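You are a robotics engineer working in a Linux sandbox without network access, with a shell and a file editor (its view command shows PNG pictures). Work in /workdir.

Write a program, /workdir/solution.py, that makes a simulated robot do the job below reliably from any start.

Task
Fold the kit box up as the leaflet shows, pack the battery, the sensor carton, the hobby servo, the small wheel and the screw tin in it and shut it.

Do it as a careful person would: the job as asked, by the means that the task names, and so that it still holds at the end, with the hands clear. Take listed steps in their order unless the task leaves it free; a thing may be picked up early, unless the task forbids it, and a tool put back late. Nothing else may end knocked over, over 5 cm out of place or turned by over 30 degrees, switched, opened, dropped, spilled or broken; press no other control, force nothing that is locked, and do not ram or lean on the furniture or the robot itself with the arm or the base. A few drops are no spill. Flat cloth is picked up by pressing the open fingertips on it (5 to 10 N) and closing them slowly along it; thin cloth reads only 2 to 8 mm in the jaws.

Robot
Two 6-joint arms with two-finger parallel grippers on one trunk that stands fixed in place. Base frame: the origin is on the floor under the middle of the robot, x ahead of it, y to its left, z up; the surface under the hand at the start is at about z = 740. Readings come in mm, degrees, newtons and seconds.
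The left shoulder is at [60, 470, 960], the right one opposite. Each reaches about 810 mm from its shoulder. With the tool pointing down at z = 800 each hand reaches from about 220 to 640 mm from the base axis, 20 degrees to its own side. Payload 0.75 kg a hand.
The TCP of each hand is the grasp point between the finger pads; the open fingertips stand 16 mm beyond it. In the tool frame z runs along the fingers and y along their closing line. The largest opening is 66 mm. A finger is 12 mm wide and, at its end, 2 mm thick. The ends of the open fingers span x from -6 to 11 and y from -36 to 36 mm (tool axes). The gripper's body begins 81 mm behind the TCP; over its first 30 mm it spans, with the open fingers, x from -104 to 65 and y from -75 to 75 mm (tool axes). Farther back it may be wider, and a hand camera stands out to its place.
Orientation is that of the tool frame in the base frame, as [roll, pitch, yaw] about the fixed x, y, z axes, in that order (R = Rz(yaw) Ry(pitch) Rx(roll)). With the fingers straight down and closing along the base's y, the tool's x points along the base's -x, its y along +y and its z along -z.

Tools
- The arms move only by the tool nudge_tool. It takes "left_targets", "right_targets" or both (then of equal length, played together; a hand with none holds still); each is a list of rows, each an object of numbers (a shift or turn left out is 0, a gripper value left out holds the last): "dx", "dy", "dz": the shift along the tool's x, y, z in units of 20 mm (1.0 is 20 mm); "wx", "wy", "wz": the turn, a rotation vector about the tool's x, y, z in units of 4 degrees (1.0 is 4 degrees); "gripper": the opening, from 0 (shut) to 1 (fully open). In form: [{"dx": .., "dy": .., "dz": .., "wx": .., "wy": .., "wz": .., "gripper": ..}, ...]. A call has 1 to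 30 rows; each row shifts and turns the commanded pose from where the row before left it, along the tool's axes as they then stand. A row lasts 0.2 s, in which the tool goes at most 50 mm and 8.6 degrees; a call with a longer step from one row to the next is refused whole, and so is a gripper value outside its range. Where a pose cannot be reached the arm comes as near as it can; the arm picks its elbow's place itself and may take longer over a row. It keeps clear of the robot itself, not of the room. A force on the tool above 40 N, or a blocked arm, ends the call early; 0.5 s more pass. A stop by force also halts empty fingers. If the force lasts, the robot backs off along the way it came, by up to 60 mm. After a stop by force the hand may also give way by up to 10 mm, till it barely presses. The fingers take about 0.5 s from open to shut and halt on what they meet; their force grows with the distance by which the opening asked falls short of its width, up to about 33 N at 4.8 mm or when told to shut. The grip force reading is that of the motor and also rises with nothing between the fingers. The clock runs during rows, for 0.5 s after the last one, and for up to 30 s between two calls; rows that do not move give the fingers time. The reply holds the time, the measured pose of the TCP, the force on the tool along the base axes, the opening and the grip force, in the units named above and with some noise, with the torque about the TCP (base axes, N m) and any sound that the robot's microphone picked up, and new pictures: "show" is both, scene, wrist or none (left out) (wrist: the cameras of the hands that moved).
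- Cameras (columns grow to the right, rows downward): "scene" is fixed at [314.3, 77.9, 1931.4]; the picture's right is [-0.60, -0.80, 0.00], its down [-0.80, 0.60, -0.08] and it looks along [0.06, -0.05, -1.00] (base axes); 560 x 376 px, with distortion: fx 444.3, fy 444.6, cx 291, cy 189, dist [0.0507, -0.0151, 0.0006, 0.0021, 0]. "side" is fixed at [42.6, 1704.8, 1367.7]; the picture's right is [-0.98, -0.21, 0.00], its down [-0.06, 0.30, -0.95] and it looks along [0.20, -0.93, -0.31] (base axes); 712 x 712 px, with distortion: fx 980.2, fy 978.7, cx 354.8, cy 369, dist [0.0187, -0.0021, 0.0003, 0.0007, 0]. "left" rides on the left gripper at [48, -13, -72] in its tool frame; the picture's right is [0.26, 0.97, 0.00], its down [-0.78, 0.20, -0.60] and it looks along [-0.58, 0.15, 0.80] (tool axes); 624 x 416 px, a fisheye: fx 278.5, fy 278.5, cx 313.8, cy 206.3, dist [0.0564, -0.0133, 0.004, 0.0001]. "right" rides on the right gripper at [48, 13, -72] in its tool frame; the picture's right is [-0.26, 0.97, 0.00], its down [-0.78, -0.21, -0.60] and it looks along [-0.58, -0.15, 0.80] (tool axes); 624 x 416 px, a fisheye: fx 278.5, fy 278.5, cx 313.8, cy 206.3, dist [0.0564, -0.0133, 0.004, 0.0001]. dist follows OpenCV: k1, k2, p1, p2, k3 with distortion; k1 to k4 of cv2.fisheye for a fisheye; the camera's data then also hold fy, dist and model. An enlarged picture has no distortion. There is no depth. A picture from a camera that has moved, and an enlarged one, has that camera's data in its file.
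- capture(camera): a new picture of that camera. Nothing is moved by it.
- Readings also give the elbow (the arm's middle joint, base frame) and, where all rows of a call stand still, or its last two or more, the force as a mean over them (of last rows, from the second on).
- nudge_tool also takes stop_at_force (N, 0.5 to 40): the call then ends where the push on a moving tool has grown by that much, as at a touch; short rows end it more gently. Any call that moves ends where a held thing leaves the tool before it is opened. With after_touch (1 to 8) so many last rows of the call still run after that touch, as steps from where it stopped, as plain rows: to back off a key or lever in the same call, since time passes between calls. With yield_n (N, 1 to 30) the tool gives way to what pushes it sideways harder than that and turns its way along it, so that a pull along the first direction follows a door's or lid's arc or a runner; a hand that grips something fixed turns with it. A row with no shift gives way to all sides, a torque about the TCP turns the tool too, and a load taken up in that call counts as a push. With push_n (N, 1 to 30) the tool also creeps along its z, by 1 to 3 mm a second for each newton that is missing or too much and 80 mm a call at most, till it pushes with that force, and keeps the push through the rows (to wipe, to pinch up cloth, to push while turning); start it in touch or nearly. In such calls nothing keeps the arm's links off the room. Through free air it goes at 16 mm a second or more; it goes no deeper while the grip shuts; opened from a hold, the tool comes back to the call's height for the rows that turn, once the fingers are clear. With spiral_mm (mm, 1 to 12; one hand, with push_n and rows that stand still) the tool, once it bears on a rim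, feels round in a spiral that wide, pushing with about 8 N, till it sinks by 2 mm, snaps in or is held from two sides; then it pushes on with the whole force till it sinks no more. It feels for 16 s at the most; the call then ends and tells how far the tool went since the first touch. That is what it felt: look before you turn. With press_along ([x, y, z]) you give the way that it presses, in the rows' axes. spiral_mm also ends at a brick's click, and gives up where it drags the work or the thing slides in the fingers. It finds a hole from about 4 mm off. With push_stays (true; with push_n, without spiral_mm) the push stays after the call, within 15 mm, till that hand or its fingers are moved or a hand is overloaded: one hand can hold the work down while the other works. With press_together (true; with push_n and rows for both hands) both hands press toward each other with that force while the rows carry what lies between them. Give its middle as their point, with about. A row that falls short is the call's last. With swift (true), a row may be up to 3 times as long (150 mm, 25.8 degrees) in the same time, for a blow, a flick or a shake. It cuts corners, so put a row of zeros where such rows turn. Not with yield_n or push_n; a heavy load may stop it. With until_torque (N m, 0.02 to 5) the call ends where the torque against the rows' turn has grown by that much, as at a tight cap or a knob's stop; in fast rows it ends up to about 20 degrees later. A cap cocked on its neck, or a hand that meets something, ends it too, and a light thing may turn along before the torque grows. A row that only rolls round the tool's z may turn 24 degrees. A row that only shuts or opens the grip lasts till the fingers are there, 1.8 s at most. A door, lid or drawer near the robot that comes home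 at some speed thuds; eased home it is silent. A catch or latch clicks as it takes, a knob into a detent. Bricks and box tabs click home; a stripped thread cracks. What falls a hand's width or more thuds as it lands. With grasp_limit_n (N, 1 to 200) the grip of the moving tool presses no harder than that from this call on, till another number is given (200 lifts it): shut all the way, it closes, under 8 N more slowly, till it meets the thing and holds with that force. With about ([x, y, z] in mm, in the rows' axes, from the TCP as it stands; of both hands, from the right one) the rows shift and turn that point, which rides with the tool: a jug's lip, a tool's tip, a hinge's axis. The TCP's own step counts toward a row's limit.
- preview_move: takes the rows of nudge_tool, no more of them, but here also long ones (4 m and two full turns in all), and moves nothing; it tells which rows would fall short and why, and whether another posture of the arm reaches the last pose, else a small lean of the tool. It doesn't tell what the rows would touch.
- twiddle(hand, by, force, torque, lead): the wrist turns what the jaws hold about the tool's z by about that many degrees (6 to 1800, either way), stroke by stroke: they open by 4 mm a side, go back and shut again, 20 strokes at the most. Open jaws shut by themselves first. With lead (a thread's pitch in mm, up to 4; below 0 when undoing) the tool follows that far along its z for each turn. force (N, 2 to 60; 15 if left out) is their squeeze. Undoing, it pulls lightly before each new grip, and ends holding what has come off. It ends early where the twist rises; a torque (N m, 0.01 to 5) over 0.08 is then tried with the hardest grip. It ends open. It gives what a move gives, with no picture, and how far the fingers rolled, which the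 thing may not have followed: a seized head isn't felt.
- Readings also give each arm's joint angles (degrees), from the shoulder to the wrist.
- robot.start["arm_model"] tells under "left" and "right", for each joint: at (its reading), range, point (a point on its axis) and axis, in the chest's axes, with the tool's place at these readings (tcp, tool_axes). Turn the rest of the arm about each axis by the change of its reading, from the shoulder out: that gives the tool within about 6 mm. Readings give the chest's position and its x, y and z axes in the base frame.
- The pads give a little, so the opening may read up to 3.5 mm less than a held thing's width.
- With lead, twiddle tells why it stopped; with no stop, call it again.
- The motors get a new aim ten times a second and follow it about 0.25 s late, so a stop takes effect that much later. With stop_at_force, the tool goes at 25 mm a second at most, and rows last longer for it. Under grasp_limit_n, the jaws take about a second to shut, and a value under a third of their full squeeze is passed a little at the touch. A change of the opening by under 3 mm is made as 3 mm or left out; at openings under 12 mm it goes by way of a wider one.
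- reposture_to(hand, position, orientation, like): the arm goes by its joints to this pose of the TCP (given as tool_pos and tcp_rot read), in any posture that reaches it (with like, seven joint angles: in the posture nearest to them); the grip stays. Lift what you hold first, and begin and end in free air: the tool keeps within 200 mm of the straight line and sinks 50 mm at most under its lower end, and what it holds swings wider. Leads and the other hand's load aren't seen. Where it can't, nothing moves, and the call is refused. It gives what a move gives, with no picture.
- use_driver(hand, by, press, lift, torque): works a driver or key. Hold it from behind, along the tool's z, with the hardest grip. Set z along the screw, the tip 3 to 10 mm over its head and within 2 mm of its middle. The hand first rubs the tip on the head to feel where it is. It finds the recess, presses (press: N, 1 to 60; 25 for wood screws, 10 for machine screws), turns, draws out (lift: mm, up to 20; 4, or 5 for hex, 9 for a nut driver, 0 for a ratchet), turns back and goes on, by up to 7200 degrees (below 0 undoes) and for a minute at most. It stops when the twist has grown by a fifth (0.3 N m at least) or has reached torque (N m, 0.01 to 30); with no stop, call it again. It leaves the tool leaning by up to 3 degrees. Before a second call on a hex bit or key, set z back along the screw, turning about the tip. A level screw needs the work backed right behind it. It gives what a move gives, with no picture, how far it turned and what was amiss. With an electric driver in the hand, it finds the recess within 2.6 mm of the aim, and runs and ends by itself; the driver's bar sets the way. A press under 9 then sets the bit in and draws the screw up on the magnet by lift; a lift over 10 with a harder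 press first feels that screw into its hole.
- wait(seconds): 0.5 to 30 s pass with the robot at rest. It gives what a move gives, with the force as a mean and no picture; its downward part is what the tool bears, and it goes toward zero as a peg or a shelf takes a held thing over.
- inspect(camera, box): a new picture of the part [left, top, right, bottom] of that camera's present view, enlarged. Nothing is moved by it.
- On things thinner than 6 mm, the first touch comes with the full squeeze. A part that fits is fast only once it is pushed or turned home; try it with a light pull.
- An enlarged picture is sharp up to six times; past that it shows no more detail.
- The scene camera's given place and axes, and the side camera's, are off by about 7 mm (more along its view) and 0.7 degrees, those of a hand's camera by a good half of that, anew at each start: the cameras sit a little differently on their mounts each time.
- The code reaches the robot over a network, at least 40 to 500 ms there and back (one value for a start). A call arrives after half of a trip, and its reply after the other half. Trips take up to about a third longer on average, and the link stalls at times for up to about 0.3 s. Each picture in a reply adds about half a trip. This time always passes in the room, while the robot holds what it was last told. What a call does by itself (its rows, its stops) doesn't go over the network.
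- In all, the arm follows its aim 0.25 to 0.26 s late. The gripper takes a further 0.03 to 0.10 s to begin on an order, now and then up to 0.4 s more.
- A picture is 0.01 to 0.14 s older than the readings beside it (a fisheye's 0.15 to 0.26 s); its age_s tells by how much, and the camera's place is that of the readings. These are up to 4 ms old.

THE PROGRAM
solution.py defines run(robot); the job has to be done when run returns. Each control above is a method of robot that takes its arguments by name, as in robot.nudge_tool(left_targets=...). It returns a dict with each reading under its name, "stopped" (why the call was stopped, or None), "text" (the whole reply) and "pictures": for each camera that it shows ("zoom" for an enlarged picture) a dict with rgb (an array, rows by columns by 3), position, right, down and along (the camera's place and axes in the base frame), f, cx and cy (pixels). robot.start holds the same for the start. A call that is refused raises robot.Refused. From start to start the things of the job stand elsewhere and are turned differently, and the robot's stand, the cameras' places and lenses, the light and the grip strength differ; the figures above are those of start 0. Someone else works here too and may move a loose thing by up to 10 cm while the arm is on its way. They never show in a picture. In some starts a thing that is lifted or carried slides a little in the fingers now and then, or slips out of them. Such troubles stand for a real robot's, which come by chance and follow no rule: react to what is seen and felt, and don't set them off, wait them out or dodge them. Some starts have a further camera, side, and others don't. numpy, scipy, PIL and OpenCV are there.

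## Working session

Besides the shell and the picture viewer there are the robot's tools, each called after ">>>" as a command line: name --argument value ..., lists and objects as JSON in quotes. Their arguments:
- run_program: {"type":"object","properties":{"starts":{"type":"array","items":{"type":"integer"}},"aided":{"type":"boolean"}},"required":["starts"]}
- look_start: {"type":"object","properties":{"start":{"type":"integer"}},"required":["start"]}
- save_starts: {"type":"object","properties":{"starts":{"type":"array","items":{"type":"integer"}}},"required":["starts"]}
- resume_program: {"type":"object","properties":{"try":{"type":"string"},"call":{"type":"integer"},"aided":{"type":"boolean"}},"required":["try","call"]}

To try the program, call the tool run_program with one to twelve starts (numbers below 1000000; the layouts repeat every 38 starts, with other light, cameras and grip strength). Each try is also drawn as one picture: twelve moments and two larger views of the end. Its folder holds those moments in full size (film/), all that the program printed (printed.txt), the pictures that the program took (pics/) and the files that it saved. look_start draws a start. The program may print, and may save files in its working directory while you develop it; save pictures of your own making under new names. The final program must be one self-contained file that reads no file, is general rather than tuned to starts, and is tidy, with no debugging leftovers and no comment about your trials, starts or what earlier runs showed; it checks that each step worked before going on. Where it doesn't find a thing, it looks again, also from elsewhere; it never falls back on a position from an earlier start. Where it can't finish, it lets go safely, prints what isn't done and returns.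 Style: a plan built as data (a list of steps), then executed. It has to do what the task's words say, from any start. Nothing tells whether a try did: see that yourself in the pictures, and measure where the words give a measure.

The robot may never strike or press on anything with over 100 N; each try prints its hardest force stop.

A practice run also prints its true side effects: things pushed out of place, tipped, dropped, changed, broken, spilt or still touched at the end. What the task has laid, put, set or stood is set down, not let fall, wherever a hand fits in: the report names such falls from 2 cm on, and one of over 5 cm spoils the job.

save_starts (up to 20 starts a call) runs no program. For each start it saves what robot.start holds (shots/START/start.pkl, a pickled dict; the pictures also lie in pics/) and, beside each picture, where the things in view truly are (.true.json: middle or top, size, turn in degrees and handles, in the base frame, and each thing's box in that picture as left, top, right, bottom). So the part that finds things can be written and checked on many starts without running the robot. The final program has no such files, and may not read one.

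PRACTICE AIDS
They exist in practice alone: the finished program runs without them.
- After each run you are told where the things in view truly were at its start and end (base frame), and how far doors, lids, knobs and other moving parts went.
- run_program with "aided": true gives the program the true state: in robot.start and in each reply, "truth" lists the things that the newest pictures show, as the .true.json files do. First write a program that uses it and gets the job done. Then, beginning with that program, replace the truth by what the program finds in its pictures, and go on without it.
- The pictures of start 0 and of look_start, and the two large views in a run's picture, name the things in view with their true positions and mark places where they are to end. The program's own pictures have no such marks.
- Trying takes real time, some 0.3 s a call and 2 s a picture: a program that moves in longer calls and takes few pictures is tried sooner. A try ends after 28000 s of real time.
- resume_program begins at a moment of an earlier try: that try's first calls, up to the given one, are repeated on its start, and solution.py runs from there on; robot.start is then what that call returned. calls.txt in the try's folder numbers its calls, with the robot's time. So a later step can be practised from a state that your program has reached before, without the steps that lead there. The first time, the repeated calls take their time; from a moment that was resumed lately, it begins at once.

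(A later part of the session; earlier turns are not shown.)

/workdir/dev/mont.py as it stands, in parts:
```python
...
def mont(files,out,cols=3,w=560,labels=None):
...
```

View /workdir/runs/091_start220/film.png

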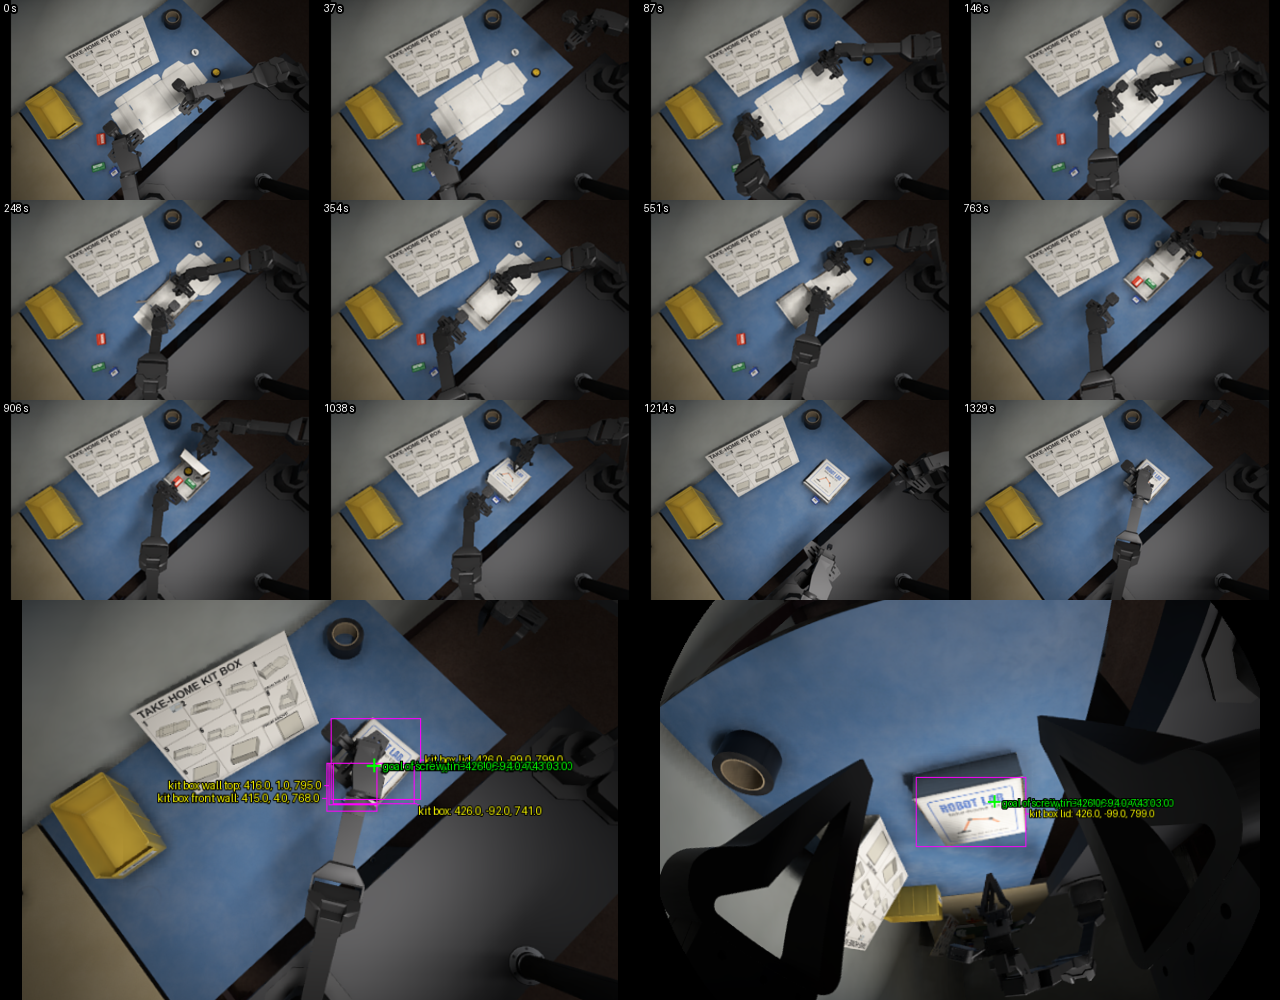

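```bash
cd /workdir; ls runs/091_start216 runs/091_start216/pics; ls runs/091_start220; ls runs/091_start220/pics | wc -l; cat src/c_cam.py src/d_box.py
```

```text
runs/091_start216:
calls.txt
film
film.png
pics
printed.txt
solution.py

runs/091_start216/pics:
000_left.json
000_left.png
000_right.json
000_right.png
000_scene.json
000_scene.png
000_side.json
000_side.png
003_scene.json
003_scene.png
006_scene.json
006_scene.png
009_scene.json
009_scene.png
012_scene.json
012_scene.png
015_scene.json
015_scene.png
018_scene.json
018_scene.png
021_scene.json
021_scene.png
calls.txt
film
film.png
pics
printed.txt
solution.py
320

# ---------------------------------------------------------------- pictures

class View:
    """One picture with its lens and its place; p and R may be replaced by better values."""

    def __init__(self, pic):
        self.p = np.array(pic['position'], float)
        self.R = nearest_rotation(np.column_stack([pic['right'], pic['down'], pic['along']]))
        self.f, self.c = vec(pic['f'], pic.get('fy', pic['f'])), vec(pic['cx'], pic['cy'])
        self.model, self.k = pic.get('model'), pic.get('dist')
        self.rgb = cv2.GaussianBlur(pic['rgb'].astype(np.float32), (0, 0), .7)
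        self.size = vec(*pic['rgb'].shape[1::-1])
        red, blue = self.rgb[..., 0], self.rgb[..., 2]
        self.red, self.blueness = red.copy(), (blue - red) / (blue + red + 20)
        dark = (self.rgb.max(2) < .18 * np.percentile(red, 97)) & (blue < 1.25 * red + 4)
        dark = cv2.morphologyEx(dark.astype(np.float32), cv2.MORPH_OPEN, np.ones((9, 9)))
        self.hidden = cv2.dilate(dark, np.ones((11, 11)))
        self.void = self.board = self.bare = None
        self.arm = None
        self.table_hue, self.table_level = self.table_colour()

    def table_colour(self):
        """Hue and brightness of the blue table, as logarithms."""
        xs, ys = np.meshgrid(np.arange(250, 700, 12.), np.arange(-560, 560, 12.))
        P = np.c_[xs.ravel(), ys.ravel(), np.full(xs.size, TABLE)]
        uv = self.project(P)
        log = np.log(self.sample(self.rgb, uv)[self.inside(uv) & (unit(P - self.p) @ self.R[:, 2] > .3)] + 6)
        if len(log) < 20:
            return vec(-.23, .27), 4.
        blue = log[:, 2] - log[:, 0]
        log = log[blue >= np.percentile(blue, 92) - .2]
        return np.median(log[:, ::2] - log[:, 1:2], 0), np.median(log[:, 1])

    def lens(self, Q):
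        """Pixels of points given in the camera's axes."""
        k = self.k
        if self.model == 'fisheye':
            r = np.hypot(Q[..., 0], Q[..., 1]) + 1e-9
            t = np.arctan2(r, Q[..., 2])
            m = Q[..., :2] * (t * np.polyval([k[3], k[2], k[1], k[0], 1], t * t) / r)[..., None]
        else:
            m = Q[..., :2] / np.maximum(Q[..., 2:], 1e-6)
            if self.model:
                x, y = m[..., 0], m[..., 1]
                r2 = np.minimum(x * x + y * y, 2)
                g = np.polyval([k[4], k[1], k[0], 1], r2)
                m = np.stack([x * g + 2 * k[2] * x * y + k[3] * (r2 + 2 * x * x),
                              y * g + 2 * k[3] * x * y + k[2] * (r2 + 2 * y * y)], -1)
        return m * self.f + self.c

    def project(self, P):
        return self.lens((P - self.p) @ self.R)

    def rays(self, uv):
        uv = np.array(uv, float).reshape(-1, 2)
        m = (uv - self.c) / self.f
        if self.model == 'fisheye':
            d, k = np.linalg.norm(m, axis=1) + 1e-9, self.k
            t = d
            for _ in range(8):
                t = d / np.polyval([k[3], k[2], k[1], k[0], 1], t * t)
            return np.c_[m * (np.sin(t) / d)[:, None], np.cos(t)] @ self.R.T
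        Q = np.c_[m, np.ones(len(m))]
        for _ in range(6):
            Q[:, :2] += (uv - self.lens(Q)) / self.f
        return unit(Q) @ self.R.T

    def on_level(self, uv, z):
        d = self.rays(uv)
        return self.p + d * ((z - self.p[2]) / np.minimum(d[:, 2], -1e-3))[:, None]

    def inside(self, uv, rim=3):
        return np.all((uv > rim) & (uv < self.size - 1 - rim), axis=-1)

    def sample(self, image, uv):
        flat = uv.reshape(len(uv), -1, 2).astype(np.float32)
        out = cv2.remap(image, flat[..., 0], flat[..., 1], cv2.INTER_LINEAR, borderValue=0)
        return out.reshape(uv.shape[:-1] + image.shape[2:])

    def ride_on(self, arm, edge=-np.inf, stand=None):
        """Notes the arm's state and the camera's given place in the tool's axes; edge: the x of the table's edge."""
        tcp, R = arm.reading
        self.arm, self.q, self.width = arm, arm.q.copy(), arm.width
        self.seat = R.T @ (self.p - tcp) - TIP, R.T @ self.R
        self.place()
        self.note_ground(edge, stand)
        return self

    def note_ground(self, edge, stand):
        """Where the room beyond the table's edge, the white leaflet or the bare table lies behind the card."""
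        columns, rows = (np.arange(3.5, n, 8) for n in self.size)
        x, y, _ = self.on_level(lattice(columns, rows), TABLE).T
        self.void, on_table = (cv2.resize(np.float32(where).reshape(len(columns), -1).T, self.hidden.shape[::-1])
                               for where in (x < edge, (x > edge) & (x < 850) & (np.abs(y) < 560)))
        self.hidden *= self.void < .1
        self.hide_fingers()
        self.board = np.zeros_like(self.void)
        if stand is not None:
            rim = np.vstack([np.linspace(stand[i], stand[j], 20) for i, j in ((0, 1), (1, 3), (3, 2), (2, 0))])
            rim = rim[unit(rim - self.p) @ self.R[:, 2] > -.5]
            if len(rim) > 2:
                cv2.fillPoly(self.board, [np.int32(self.project(rim))], 1)
        blue = self.blueness / (self.table_hue[1] - self.table_hue[0])
        self.bare = np.float32(np.clip(10 * blue - 1.8, self.board - 1, 1) * (1 - self.hidden) * on_table)

    def hide_fingers(self):
        p, R = self.in_tool(self.arm.mount)
        for side in (1, -1):
            rings = [lattice((-7 - .35 * h, 7 + .3 * h), side * (self.width / 2 + vec(-1, 4 + .42 * h)), (-h,))
                     for h in (-2, 15, 30, 42, 52, 60, 68)]
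            pixels = self.lens((np.array(rings) - p) @ R).astype(np.int32)
            for pair in zip(pixels, pixels[1:]):
                cv2.fillConvexPoly(self.hidden, cv2.convexHull(np.vstack(pair)), 1)

    def in_tool(self, mount):
        D = rot(mount[3:])
        return D @ self.seat[0] + mount[:3], D @ self.seat[1]

    def place(self):
        (p, R), (cp, cR) = self.arm.fk(self.q), self.in_tool(self.arm.mount)
        self.p, self.R = p + R @ cp, R @ cR

    def across(self, P, along, outward):
        """Pixels of edge points and the picture's direction across the edge, pointing outward."""
        u = self.project(P)
        t = self.project(P + along * .5) - u
        n = unit(np.c_[t[:, 1], -t[:, 0]])
        return u, n * np.sign(((self.project(P + outward * .5) - u) * n).sum(1))[:, None]


def card_edges(view, u, n, reach):
    """Looks across each edge point for the step from white card to blue table."""
    s = np.arange(-reach - 4, reach + 4.1, .5)
    uv = u[:, None] + s[None, :, None] * n[:, None]
    red, blue = view.sample(view.red, uv), view.sample(view.blueness, uv)
    i, k = np.arange(8, len(s) - 8), np.arange(len(u))
    before, step, after = (red[:, i - 2 + d] - red[:, i + 2 + d] for d in (-1, 0, 1))
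    good = ((np.maximum(blue[:, i + 5], blue[:, i + 8]) > blue[:, i - 6] + .1) & (red[:, i - 6] > 50)
            & (step > .12 * red[:, i - 6]) & (step >= before) & (step >= after))
    score = np.where(good, np.log(np.maximum(step, 1)) - np.abs(s[i]) / reach, -9)
    j = score.argmax(1)
    a, b, c = before[k, j], step[k, j], after[k, j]
    off = s[i[j]] + .25 * (c - a) / np.maximum(2 * b - a - c, 1e-3)
    return (score[k, j] > -9) & view.inside(u), u + off[:, None] * n


def finger_lines(width):
    """Points, directions and inner points of the fingers' silhouette near their tips (from TIP)."""
    P, T, inner = [], [], []
    for s in (1, -1):
        near, far, back = (vec(x, s * (width / 2 + e), 16.88) for x, e in ((8.2, .12), (-1.54, .12), (8.2, 2.55)))
        for a, b, parts in ((near, far, np.linspace(.2, .8, 5)),
                            (far, far + 40 * vec(-.35, s * .09, -1), np.linspace(.08, 1, 10)),
                            (back, back + 30 * vec(.21, s * .42, -1), np.linspace(.1, 1, 10))):
            for t in parts:
                P.append(a + t * (b - a))
                T.append(unit(b - a))
                inner.append(vec(0, s * (width / 2 + 3), 0))
    return np.array(P) - TIP, np.array(T), np.array(inner) - TIP


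def fit_mount(views):
    """How a hand's camera sits on its mount, from the outline of the open fingers."""
    def pixels(view, mount, P):
        p, R = view.in_tool(mount)
        return view.lens((P - p) @ R)

    mount = np.zeros(6)
    for reach in (25, 25, 15, 8, 4, 3):
        found = []
        for view in views:
            P, T, inner = finger_lines(view.width)
            u = pixels(view, mount, P)
            t = pixels(view, mount, P + T) - u
            n = unit(np.c_[t[:, 1], -t[:, 0]])
            n *= np.sign(((u - pixels(view, mount, inner)) * n).sum(1))[:, None]
            s = np.arange(-reach - 3, reach + 3.1, .5)
            light = view.sample(view.rgb, u[:, None] + s[None, :, None] * n[:, None]).max(2)
            i, k, root = np.arange(6, len(s) - 6), np.arange(len(u)), np.sqrt(light)
            step = np.where(light[:, i - 5] < 90, root[:, i + 2] - root[:, i - 2], 0)
            j = step.argmax(1)
            slope = np.stack([light[k, i[j] + d + 1] - light[k, i[j] + d - 1] for d in range(-4, 5)], 1).clip(0)
            off = s[i[j]] + .5 * (slope @ np.arange(-4, 5)) / (slope.sum(1) + 1e-6)
            good = step[k, j] > 1.5
            found.append((view, P[good], (u + off[:, None] * n)[good], n[good]))

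        def misses(m):
            edge = [((pixels(v, m, P) - u) * n).sum(1) / max(.4, reach / 6) for v, P, u, n in found]
            return np.r_[np.concatenate(edge) / np.sqrt(len(views)), m[:3] / 6, m[3:] / .4]

        mount = least_squares(misses, mount, loss='soft_l1', f_scale=.5).x
    return mount


# ---------------------------------------------------------------- the kit box
# Box axes: origin on the table under the floor's middle, y toward the lid, z up.

CARD = 2.8
SIDE, END, EAR, WALL = 91.6, 96.6, 93.2, 53.0
ROLL, LID_END, WING = 156.3, 332.4, 87.0


def mirrored(half):
    return np.array(list(half) + [(-x, y) for x, y in half[::-1]], float)


def make_panels():
    """name: (parent, point on the crease, direction away from it, outline when flat)."""
    panels = {
        'floor': (None, None, None, mirrored([(SIDE, -END), (SIDE, END)])),
        'front': ('floor', (0, -END), (0, -1), mirrored([(92.3, -END - WALL), (92.3, -101.7), (90.8, -END)])),
        'top': ('front', (0, -END - WALL), (0, -1), mirrored([(87.9, -ROLL), (88.3, -END - WALL)])),
        'inner': ('top', (0, -ROLL), (0, -1), mirrored(
            [(33, -206.4), (35.7, -209.4), (65.7, -209.4), (68.5, -206.4), (84.9, -206.4), (87.9, -ROLL)])),
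        'back': ('floor', (0, END), (0, 1), mirrored([(90.8, END), (90.8, END + WALL)])),
        'lid': ('back', (0, END + WALL), (0, 1), mirrored([(WING, END + WALL), (WING, LID_END)])),
        'flap': ('lid', (0, LID_END), (0, 1), mirrored([(81.6, LID_END), (69.7, 375.8)]))}
    ear = np.array([(94.5, EAR), (141.6, EAR), (141.6, 132), (131.5, 152.4), (94.5, 152.4)])
    wall = np.array([(SIDE, -EAR), (143.3, -EAR), (143.3, EAR), (SIDE, EAR)])
    wing = np.array([(WING, 155.8), (95, 157.6), (103, 162.8), (113, 173.4), (122.3, 187.5), (131, 204.8),
                     (131.4, 307.4), (WING, 325)])
    for s in (1, -1):
        panels['side', s] = 'floor', (s * SIDE, 0), (s, 0), (wall * (s, 1))[::s]
        panels['front ear', s] = ('side', s), (0, -EAR), (0, -1), (ear * (s, -1))[::-s]
        panels['back ear', s] = ('side', s), (0, EAR), (0, 1), (ear * (s, 1))[::s]
        panels['wing', s] = 'lid', (s * WING, 0), (s, 0), (wing * (s, 1))[::s]
    return panels


PANELS = make_panels()
SLOTS = [np.array([(x - 18.5, -92), (x - 18.5, -87.2), (x + 18.5, -87.2), (x + 18.5, -92)]) for x in (50.1, -50.1)]


def in_outline(outline, xy):
    """Which of the points lie inside a polygon."""
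    a, b = outline[:, None], np.roll(outline, -1, 0)[:, None]
    spans = (a[..., 1] > xy[:, 1]) != (b[..., 1] > xy[:, 1])
    at = a[..., 0] + (xy[:, 1] - a[..., 1]) * (b[..., 0] - a[..., 0]) / (b[..., 1] - a[..., 1] + 1e-9)
    return (spans & (xy[:, 0] < at)).sum(0) % 2 == 1


def edge_points(outline, step=5.0):
    """Points along an outline with their outward directions."""
    P, N = [], []
    for a, b in zip(outline, np.roll(outline, -1, 0)):
        length = np.linalg.norm(b - a)
        if length > 9:
            t = (b - a) / length
            for s in np.linspace(3, length - 3, max(1, int(length / step))):
                P.append(a + s * t)
                N.append((t[1], -t[0]))
    return np.array(P), np.array(N)


def blank_rim():
    """Points on the upper rim of the flat blank where the table shows beside it."""
    P, N = map(np.vstack, zip(*[edge_points(o) for o in [p[3] for p in PANELS.values()] + SLOTS]))
    free = ~np.any([in_outline(p[3], P + 4 * N) for p in PANELS.values()], 0)
    free |= np.any([in_outline(o, P + N) for o in SLOTS], 0)
    return np.c_[P, np.full(len(P), CARD)][free], np.c_[N, np.zeros(len(N))][free]


RIM, RIM_OUT = blank_rim()


class Box:
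    """Where the box lies and how far each crease is folded."""

    def __init__(self, x, y, yaw):
        self.at = vec(x, y, yaw)
        self.fold = {name: 0.0 for name in PANELS}
        self.loose = []                        # creases that are being worked on, and may stand at any angle

    @property
    def R(self):
        return rot(Z * self.at[2])

    @property
    def origin(self):
        return vec(self.at[0], self.at[1], TABLE)

    def point(self, *p):
        return np.asarray(p[0] if len(p) == 1 else p, float) @ self.R.T + self.origin

    def local(self, P):
        return (P - self.origin) @ self.R

    def moved(self, at):
        other = Box(*at)
        other.fold, other.loose = dict(self.fold), self.loose
        return other

    def folded(self, fold):
        other = self.moved(self.at)
        other.fold.update(fold)
        return other

    def outlines(self):
        """Each panel's corners as they now stand, in box axes."""
        return [np.c_[panel[3], np.full(len(panel[3]), CARD / 2)] @ R.T + t
                for panel, (R, t) in zip(PANELS.values(), self.frames().values())]

    def frames(self):
        """For each panel the turn and shift from its flat place to its folded one, in box axes."""
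        out = {}
        for name, (parent, crease, away, _) in PANELS.items():
            if parent is None:
                out[name] = np.eye(3), np.zeros(3)
                continue
            R, t = out[parent]
            D, pivot = rot(vec(away[1], -away[0], 0) * self.fold[name]), vec(*crease, CARD / 2)
            out[name] = R @ D, R @ (pivot - D @ pivot) + t
        return out


def find_box(view, box, yaws, within=np.inf, cell=4.0):
    """Puts the box where its shape best matches what is white in a picture from above; returns the match (0 to 1).

    Within a distance of its last place, all that is not table counts as card, since walls lie in shade."""
    xs, ys = np.arange(-150, 1000, cell), np.arange(-700, 700, cell)
    grid = np.stack(np.broadcast_arrays(xs[:, None], ys[None], TABLE + CARD), -1)
    uv = view.project(grid)
    rgb, blue = view.sample(view.rgb, uv), view.sample(view.blueness, uv)
    on_top = (grid[..., 0] > 230) & (grid[..., 0] < 700) & (np.abs(grid[..., 1]) < 550) & (rgb.max(2) > 25)
    split = np.mean(np.percentile(blue[on_top], [12, 75]))
    table = (blue > split) & (rgb[..., 2] > rgb[..., 1])
    near = cv2.blur(rgb[..., 2] * table, (61, 61)) / (cv2.blur(table.astype(np.float32), (61, 61)) + 1e-3)
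    white = ~table & (rgb.min(2) > .6 * rgb.max(2)) & (rgb.max(2) > near)
    shown = np.float32(np.where(table, -1, white | np.isfinite(within)))
    half, best = int(330 / cell), (-np.inf,)
    allowed = np.linalg.norm(grid[half:-half, half:-half] - box.point(0, 83, 0), axis=-1) < within
    for yaw in yaws:
        R, shape = rot(Z * yaw)[:2, :2], np.zeros((2 * half + 1,) * 2, np.uint8)
        for outline in box.outlines():
            corners = ((outline[:, :2] - (0, 83)) @ R.T / cell + half)[:, ::-1]
            cv2.fillPoly(shape, [np.round(corners * 16).astype(np.int32)], 1, shift=4)
        ring = cv2.dilate(shape, np.ones((9, 9), np.uint8)) - shape
        core = cv2.erode(shape, np.ones((9, 9), np.uint8))
        pattern = shape - .8 * core - ring.astype(np.float32)
        score = cv2.matchTemplate(shown, pattern.astype(np.float32), cv2.TM_CCORR) * allowed / np.abs(pattern).sum()
        i, j = np.unravel_index(score.argmax(), score.shape)
        if score[i, j] > best[0]:
            best = score[i, j], vec(xs[i + half], ys[j + half]) - R @ (0, 83), yaw
    box.at = vec(*best[1], best[2])
    return best[0]


class Sight:
    """A camera's place in box axes as found from edge points, and how sure it is."""

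    def __init__(self, view, box, P, u, n):
        self.view, self.count = view, len(P)
        self.p, self.R = box.local(view.p), box.R.T @ view.R

        def edge(x):
            return ((view.lens((P - self.p - x[:3]) @ (rot(x[3:]) @ self.R)) - u) * n).sum(1)

        J = np.column_stack([edge(e * .01) - edge(e * 0) for e in np.eye(6)]) / .01
        doubt = np.linalg.inv(J.T @ J + 1e-3 * np.eye(6)) + np.diag([.7 ** 2] * 3 + [.2 ** 2] * 3)
        self.weights = np.linalg.cholesky(np.linalg.inv(doubt)).T

    def miss(self, box):
        self.view.place()
        return np.r_[box.local(self.view.p) - self.p, rotvec(box.R.T @ self.view.R @ self.R.T)]


def fit_view(view, box, reaches, spread):
    """Moves a view until the flat blank's rim lies on the picture's; returns the edge points found."""
    P, N = box.point(RIM), RIM_OUT @ box.R.T
    p0, R0, x = view.p, view.R, np.zeros(6)
    pivot = p0 if view.arm is None else view.arm.fk(view.q)[0]

    def put(x):
        view.p, view.R = pivot + rot(x[3:]) @ (p0 - pivot) + x[:3], rot(x[3:]) @ R0

    def misses(x):
        put(x)
        edge = ((view.project(P[good]) - u[good]) * n[good]).sum(1)
        return np.r_[edge / max(.4, reach / 5), x[:3] / spread[0], x[3:] / spread[1]]

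    for reach in reaches:
        guess, n = view.across(P, np.cross(N, Z), N)
        good, u = card_edges(view, guess, n, reach)
        x = least_squares(misses, x, loss='cauchy', x_scale=[1, 1, 1, .3, .3, .3]).x
        put(x)
    good &= np.abs(((view.project(P) - u) * n).sum(1)) < .8
    return Sight(view, box, RIM[good], u[good], n[good])


def calibrate(box, sights):
    """Fits the arms' joint offsets and the blank's place to what the hands' cameras saw of it."""
    arms = list({sight.view.arm: None for sight in sights})
    at0, mounts = box.at.copy(), [arm.mount.copy() for arm in arms]
    each = np.r_[[1.2, 1.2, 1.2, 2.5, 2.5, 2.5], [.1, .25, .5, .5], [1.5] * 3, [.7] * 3, [.3] * 3]
    spread = np.r_[30, 30, 2, np.tile(each, len(arms))]

    def misses(x):
        box.at = at0 + x[:3]
        for arm, mount, y in zip(arms, mounts, x[3:].reshape(-1, 19)):
            arm.offset, arm.droop, arm.shift, arm.mount = y[:6], np.r_[0, y[6:10], 0], y[10:13], mount + y[13:]
        return np.concatenate([x / spread] + [sight.weights @ sight.miss(box) for sight in sights])

    x = least_squares(misses, 0 * spread, x_scale=spread, method='lm', max_nfev=5 * len(spread)).x
    fit = least_squares(misses, x, x_scale=spread, loss='soft_l1', f_scale=2, max_nfev=20)
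    return np.sqrt(np.mean(misses(fit.x)[len(fit.x):] ** 2))
```

```bash
cd /workdir; sed -n 195,262p runs/091_start220/calls.txt | cut -c1-200; cat dev/mont.py; cat src/e_track.py
```

```text
195 687.5 s nudge_tool
196 689.5 s nudge_tool
197 696.3 s nudge_tool
198 696.5 s capture
199 699.2 s nudge_tool
200 700.5 s nudge_tool
201 703.7 s nudge_tool
202 704.8 s nudge_tool
203 706.3 s nudge_tool
204 710.6 s nudge_tool
205 713.1 s nudge_tool
206 715.4 s nudge_tool
207 717.3 s nudge_tool
208 724.1 s nudge_tool
209 724.4 s capture
210 727.1 s nudge_tool
211 728.4 s nudge_tool
212 731.6 s nudge_tool
213 732.7 s nudge_tool
214 734.2 s nudge_tool
215 738.9 s nudge_tool
216 741.0 s nudge_tool
217 743.4 s nudge_tool
218 745.3 s nudge_tool
219 752.1 s nudge_tool
220 752.3 s capture
221 755.9 s nudge_tool
222 758.6 s nudge_tool
223 759.7 s nudge_tool
224 762.8 s nudge_tool
225 764.9 s nudge_tool
226 769.9 s reposture_to
227 773.8 s reposture_to
228 774.0 s capture
229 781.0 s nudge_tool
230 783.4 s nudge_tool
231 788.6 s nudge_tool
232 790.4 s nudge_tool
233 792.4 s nudge_tool
234 794.4 s nudge_tool
235 799.8 s nudge_tool
236 800.0 s capture
237 803.3 s nudge_tool
238 804.9 s nudge_tool
239 808.0 s nudge_tool
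240 809.2 s nudge_tool
241 810.5 s nudge_tool
242 814.3 s nudge_tool
243 815.8 s nudge_tool
244 817.9 s nudge_tool
245 819.8 s nudge_tool
246 825.2 s nudge_tool
247 825.4 s capture
248 828.8 s nudge_tool
249 830.3 s nudge_tool
250 833.5 s nudge_tool
251 834.6 s nudge_tool
252 840.0 s nudge_tool
253 844.8 s nudge_tool
254 847.4 s nudge_tool
255 849.3 s nudge_tool
256 857.4 s nudge_tool
257 859.5 s nudge_tool
258 869.4 s nudge_tool
259 873.3 s nudge_tool
260 880.0 s wait
261 884.2 s nudge_tool
262 886.8 s nudge_tool
import sys,glob,os
from PIL import Image, ImageDraw
def mont(files,out,cols=3,w=560,labels=None):
    ims=[f if not isinstance(f,str) else Image.open(f).convert('RGB') for f in files]
    ims=[i.resize((w,int(i.height*w/i.width)),Image.LANCZOS) for i in ims]
    h=max(i.height for i in ims); rows=(len(ims)+cols-1)//cols
    W=Image.new('RGB',(w*cols,h*rows))
    d=ImageDraw.Draw(W)
    for j,i in enumerate(ims):
        W.paste(i,(w*(j%cols),h*(j//cols)))
        t=labels[j] if labels else (os.path.basename(files[j]) if isinstance(files[j],str) else str(j))
        d.text((w*(j%cols)+3,h*(j//cols)+2),t,fill=(255,255,0))
    W.save(out)
if __name__=='__main__':
    cols=int(sys.argv[1]); w=int(sys.argv[2]); mont(sys.argv[3:],'/workdir/tmp/a.png',cols,w)

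def panel_rims():
    """Points along every panel's outline, flat: panel's number, place, outward direction, whether it is a cut."""
    rims = [edge_points(panel[3]) for panel in PANELS.values()]
    index = np.repeat(range(len(rims)), [len(P) for P, _ in rims])
    P, N = map(np.vstack, zip(*rims))
    cut = ~np.any([in_outline(panel[3], P + .5 * N) for panel in PANELS.values()], 0)
    return index, np.c_[P, np.full(len(P), CARD / 2)], np.c_[N, np.zeros(len(N))], cut


RIM_PANEL, RIM_AT, RIM_AWAY, RIM_CUT = panel_rims()
SHAPES = [np.vstack([np.linspace((*a, CARD / 2), (*b, CARD / 2), 2 + int(np.linalg.norm(b - a) / 25))[:-1]
                     for a, b in zip(panel[3], np.roll(panel[3], -1, 0))]) for panel in PANELS.values()]


def placed(box):
    """Turn and shift of every panel in the base frame."""
    R, t = map(np.array, zip(*box.frames().values()))
    return box.R @ R, box.point(t)


def rim_points(frames, k, flat):
    """Where the rim points with these numbers and flat places now are."""
    R, t = frames
    return np.einsum('nij,nj->ni', R[RIM_PANEL[k]], flat) + t[RIM_PANEL[k]]


def first_hit(frames, eye, rays):
    """How far each ray goes before it meets card, and how squarely that face looks up."""
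    best, up = np.full(len(rays), np.inf), np.zeros(len(rays))
    for R, t, panel in zip(*frames, PANELS.values()):
        o, d = (eye - t) @ R, rays @ R
        with np.errstate(divide='ignore', invalid='ignore'):
            far = np.nan_to_num((CARD / 2 - o[2]) / d[:, 2], posinf=-1, neginf=-1)
        hit = (far > 0) & (far < best) & in_outline(panel[3], o[:2] + d[:, :2] * far[:, None])
        best[hit], up[hit] = far[hit], R[2, 2] * np.sign(o[2] - CARD / 2)
    return best, up


def visible_rims(view, box, among=None):
    """The rim points that should show: numbers, flat places, pixels, normals, the colour that falls there, and
    how many pixels farther out the table should show (0 if it should not)."""
    frames = placed(box)
    k = np.arange(len(RIM_AT)) if among is None else np.flatnonzero(among[RIM_PANEL])
    R = frames[0][RIM_PANEL[k]]
    mid, away = rim_points(frames, k, RIM_AT[k]), np.einsum('nij,nj->ni', R, RIM_AWAY[k])
    facing = (unit(view.p - mid) * R[:, :, 2]).sum(1)
    half = np.sign(facing)[:, None] * CARD / 2
    u, n = view.across(mid + half * R[:, :, 2], np.cross(away, R[:, :, 2]), away)
    keep = view.inside(u) & (np.abs(facing) > .12) & (unit(mid - view.p) @ view.R[:, 2] > .2)
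    if not keep.any():
        return None
    k, R, mid, facing, half, u, n = (a[keep] for a in (k, R, mid, facing, half, u, n))
    far, lit = np.linalg.norm(mid - view.p, axis=1), R[:, 2, 2] * np.sign(facing) > .5
    cut_face = (((view.project(mid - half * R[:, :, 2]) - u) * n).sum(1) * RIM_CUT[k]).clip(0)
    clear = first_hit(frames, view.p, view.rays(u - 3 * n))[0] > far - 3 - 2 / np.abs(facing) - far * .015
    behind, up = first_hit(frames, view.p, view.rays(u + (2.5 + cut_face)[:, None] * n))
    table = np.isinf(behind) & (view.sample(view.board, u) < .5)
    shows = table | np.where(lit, cut_face > 1.2, RIM_CUT[k] & (up > .8))
    good = clear & shows & (view.sample(view.hidden, u) < .5)
    if not good.any():
        return None
    outer = ~lit & (cut_face > 0)
    flat = RIM_AT[k] + np.where(outer[:, None], -half, half) * Z
    void = table & (view.sample(view.void, u) > .5)
    colour = np.select([lit[:, None], void[:, None], table[:, None]], [X, Y, X - Z], -X)
    blue = np.where(table & ~void, np.where(outer, 0, cut_face) + 3.5, 0)
    return [a[good] for a in (k, flat, u + (outer * cut_face)[:, None] * n, n, colour, blue)]


def colour_edges(view, u, n, colour, reach):
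    """Looks across each point for the nearest strong fall of its colour."""
    s = np.arange(-reach - 3, reach + 3.1, .5)
    uv = u[:, None] + s[None, :, None] * n[:, None]
    rgb, hidden = view.sample(view.rgb, uv), view.sample(view.hidden, uv)
    signal, level = (rgb * colour[:, None]).sum(2), (rgb[..., 0] + rgb[..., 2]) / 2
    i, k = np.arange(6, len(s) - 6), np.arange(len(u))
    before, step, after = (signal[:, i - 2 + d] - signal[:, i + 2 + d] for d in (-1, 0, 1))
    share = step / (level[:, i] + 15)
    good = (share > .11) & (step >= before) & (step >= after) & (hidden[:, i] < .5) & view.inside(uv[:, i])
    score = np.where(good, np.log(share.clip(.01, .3)) - np.abs(s[i]) / reach, -9)
    j = score.argmax(1)
    a, b, c = before[k, j], step[k, j], after[k, j]
    off = s[i[j]] + .25 * (c - a) / np.maximum(2 * b - a - c, 1e-3)
    return score[k, j] > -9, u + off[:, None] * n


def carried_by(name):
    """Which panels turn with this crease."""
    def hangs(panel):
        return panel == name or panel != 'floor' and hangs(PANELS[panel][0])
    return np.array([hangs(panel) for panel in PANELS])


def rim_score(view, rims):
    """Counts the rim points that a picture shows, less half of those that it does not."""
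    if not rims:
        return 0
    u, n, colour, blue = rims[2:]
    met, at = colour_edges(view, u, n, colour, 3.5)
    met &= (blue == 0) | (view.sample(view.bare, at + blue[:, None] * n) > -.3)
    return 1.5 * met.sum() - .5 * len(met)


def cover(views, box):
    """How many more pixels of card than of bare table lie within the box's shape."""
    outlines, total = [(R @ points.T).T + t for points, R, t in zip(SHAPES, *placed(box))], 0
    for view in views:
        shape = np.zeros(view.hidden.shape, np.uint8)
        for outline in np.split(view.project(np.vstack(outlines)), np.cumsum(list(map(len, outlines)))[:-1]):
            cv2.fillPoly(shape, [np.int32(outline.clip(-2000, 2000) * 16)], 1, shift=4)
        total -= cv2.sumElems(view.bare * shape)[0]
    return total


def fold_score(box, views, creases):
    """How well the pictures show the rims of the panels that turn with some creases."""
    among = np.any([carried_by(name) for name in creases], 0)
    return sum(rim_score(view, visible_rims(view, box, among)) for view in views)


def scan(box, views, folds):
    """Folds the box in that of these ways which the pictures bear out best; returns its rim score."""
    boxes = [box.folded(fold) for fold in folds]
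    covers = np.array([cover(views, other) for other in boxes])
    likely = covers.argsort()[::-1][:40]
    scores = np.array([fold_score(boxes[i], views, folds[0]) for i in likely])
    best = np.argmax(scores + covers[likely] / 100)
    box.fold.update(folds[likely[best]])
    return scores[best]


def settle(misses, x, spread):
    """One step of a fit that is not led astray by wild misses, and that expects x to be 0 give or take spread."""
    r, step = misses(x), np.zeros(len(x))
    J = np.column_stack([misses(x + d) - r for d in .01 * np.eye(len(x))]) / .01
    for _ in range(12):
        weighted = J.T / (1 + (r + J @ step) ** 2)
        step = -np.linalg.solve(weighted @ J + np.diag(spread ** -2.), weighted @ r + x / spread ** 2)
    return x + step


def track(box, views, creases, unsure, reaches):
    """Fits the box's place and some creases to pictures, leaving out what turns with the unsure ones.

    Returns the share of the rim that was met, across and along the box."""
    sure = ~np.any([carried_by(name) for name in (None, *unsure)], 0)
    at0, fold0, eyes = box.at.copy(), [box.fold[c] for c in creases], [(view.p, view.R) for view in views]
    spread = np.r_[7, 7, 1.7, np.full(len(creases), 7), np.tile(np.repeat((.17, .07), 3), len(views))]
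    x = np.zeros(len(spread))

    def edges(x):
        box.at = at0 + x[:3]
        box.fold.update(zip(creases, fold0 + x[3:3 + len(creases)]))
        for view, (p, R), y in zip(views, eyes, x[3 + len(creases):].reshape(-1, 6)):
            view.p, view.R = p + y[:3], rot(y[3:]) @ R
        frames = placed(box)
        return np.concatenate([((view.project(rim_points(frames, k, flat)) - u) * n).sum(1)
                               for view, k, flat, n, _, u in found])

    for reach in reaches:
        rims = [(view, visible_rims(view, box, sure)) for view in views]
        found = [(view, r[0], r[1], r[3], *colour_edges(view, *r[2:5], reach)) for view, r in rims if r]
        if not found:
            return np.zeros(2)
        k, good = (np.concatenate([f[i] for f in found]) for i in (1, 4))
        for _ in range(2):
            x = settle(lambda x: edges(x)[good] / max(.7, reach / 5), x, spread)
        met = good & (np.abs(edges(x)) < 2)
    across = np.abs(RIM_AWAY[k, 0]) > .7
    steps = np.vstack([np.diff(r[2], axis=0, prepend=0) for _, r in rims if r])
    length = np.linalg.norm(steps, axis=1).clip(0, 5) / 5
    return vec(*[(length[met & kind].sum() + 3) / (length[kind].sum() + 6) for kind in (across, ~across)])


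def locate(expected, views, creases=(), folds=None):
    """Tracks the box from where it should be, and from round about if it is not plainly there.

    Returns the box, the share of its rim that was met, and the score of the best of the folds."""
    loose, tried = [name for name in expected.loose if name not in creases], []
    loose += [('front ear', s) for s in (1, -1) if expected.fold['inner'] > 85]

    def start_from(at, handicap):
        box, score = expected.moved(at), np.inf
        for view in views:
            view.place()
        shares = track(box, views, creases, loose + list(folds[0] if folds else ()), (24, 14, 8, 4, 2.5))
        if folds:
            score = scan(box, views, folds)
            shares = max(shares, track(box, views, creases, loose, (6, 4, 2.5)), key=min)
            score = max(score, fold_score(box, views, folds[0]) - 20)
        tried.append((shares.sum() - handicap, box, shares.min(), score))
        return max(tried, key=lambda t: t[0])[1:]

    box, share, score = start_from(expected.at, 0)
    if share < .65 or np.linalg.norm((box.at - expected.at) * (1, 1, 5)) > 12:
        for shift in (X, -X, Y, -Y):
            box, share, score = start_from(expected.at + 24 * shift, .08)
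        at, pivot = box.at, views[0].on_level(views[0].c, TABLE)[0, :2]
        for turn in (4, -4, 8, -8):
            box, share, score = start_from(vec(*pivot + rot(Z * turn)[:2, :2] @ (at[:2] - pivot), at[2] + turn), .08)
    return box, share, score


def bright_from(view, box):
    """Seen from low in front: at what height over the front wall's foot the lit lid or flap begins."""
    heights = np.arange(25, 165, .5)
    points = box.point(lattice(np.linspace(-35, 35, 15), (-END,), heights))
    light = np.median(view.sample(view.red, view.project(points)).reshape(15, -1), 0)
    rise = np.convolve(light, np.r_[np.linspace(0, 1, 24), np.linspace(-1, 0, 24)], 'valid')
    i = 23 + rise.argmax()
    return heights[i] if light[i + 4:i + 20].sum() > 1.45 * light[i - 20:i - 4].sum() else np.inf
```

```bash
cd /workdir/runs/091_start220/pics; ls | grep png | awk -F_ '$1>=205 && $1<=232' | tr '\n' ' '; python3 /workdir/dev/mont.py 3 520 $(ls | grep png | awk -F_ '$1>=212 && $1<=229')
```

```text
205_right.png 210_right.png 211_right.png 212_right.png 217_right.png 219_right.png 225_right.png 226_right.png 227_right.png 229_right.png 
```

View /workdir/tmp/a.png

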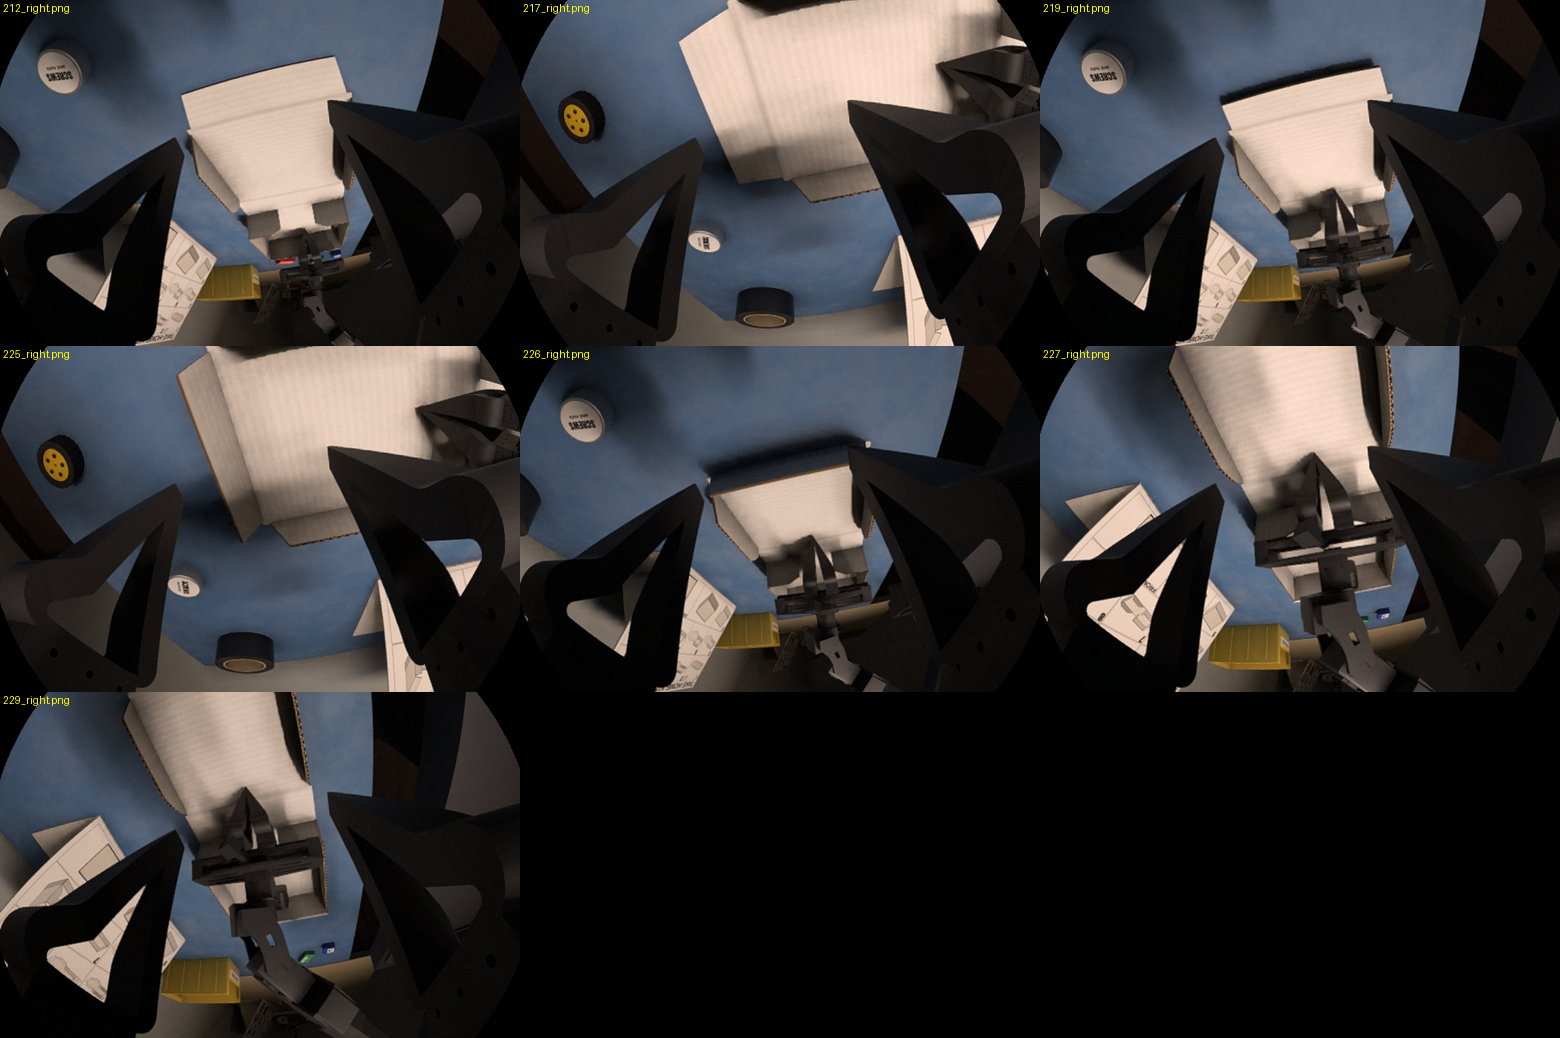

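```bash
cd /workdir/runs/091_start220/pics; ls | grep png | awk -F_ '$1>=229' | tr '\n' ' '; python3 /workdir/dev/mont.py 4 400 $(ls | grep png | awk -F_ '$1>=244 && $1<=285')
```

```text
229_right.png 233_right.png 235_left.png 236_right.png 237_left.png 239_left.png 243_right.png 247_left.png 248_right.png 249_left.png 250_left.png 255_right.png 259_left.png 260_right.png 261_left.png 262_left.png 266_right.png 269_left.png 270_left.png 272_left.png 275_scene.png 276_left.png 277_left.png 278_right.png 279_right.png 283_left.png 287_right.png 288_left.png 289_right.png 290_right.png 295_left.png 299_right.png 300_right.png 301_right.png 302_left.png 303_left.png 311_right.png 312_right.png 319_right.png 320_right.png 325_left.png 327_left.png 334_scene.png 335_right.png 336_right.png 337_left.png 344_left.png 345_left.png 348_left.png 349_left.png 356_scene.png 357_right.png 358_right.png 359_right.png 360_left.png 368_left.png 369_left.png 371_left.png 372_left.png 380_scene.png 381_right.png 382_right.png 383_right.png 388_scene.png 389_right.png 390_right.png 391_right.png 396_scene.png 397_right.png 398_right.png 399_right.png 404_scene.png 405_right.png 406_right.png 407_right.png 
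```

View /workdir/tmp/a.png

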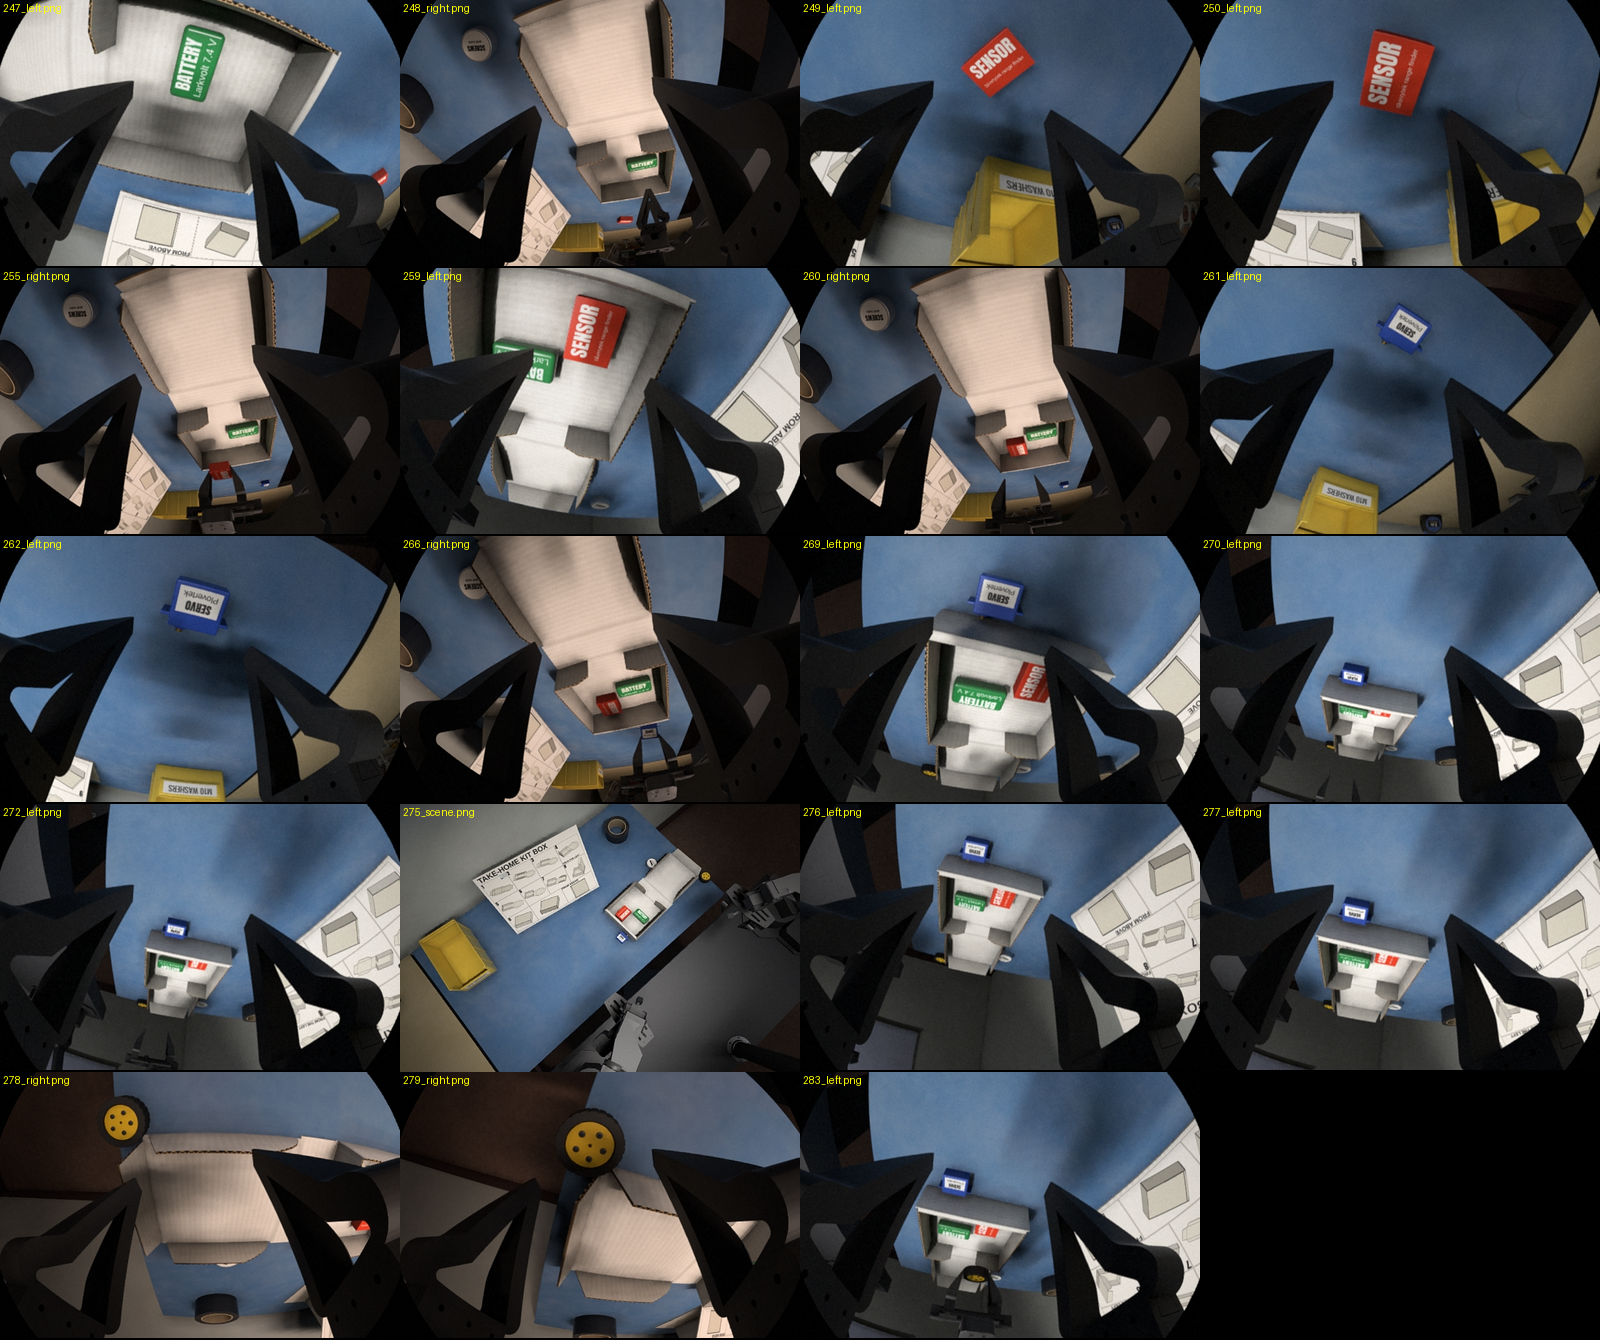

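```bash
cd /workdir/runs/091_start220/pics; python3 - <<'EOF'
import sys; sys.path.insert(0,'/workdir/dev')
from mont import mont
from PIL import Image
mont([Image.open(f).convert('RGB').crop((230,180,480,416)) for f in ('243_right.png','255_right.png','266_right.png')]+[Image.open('262_left.png').convert('RGB').crop((180,20,430,256))],'/workdir/tmp/a.png',2,700)
EOF
```

```text
(no output)
```

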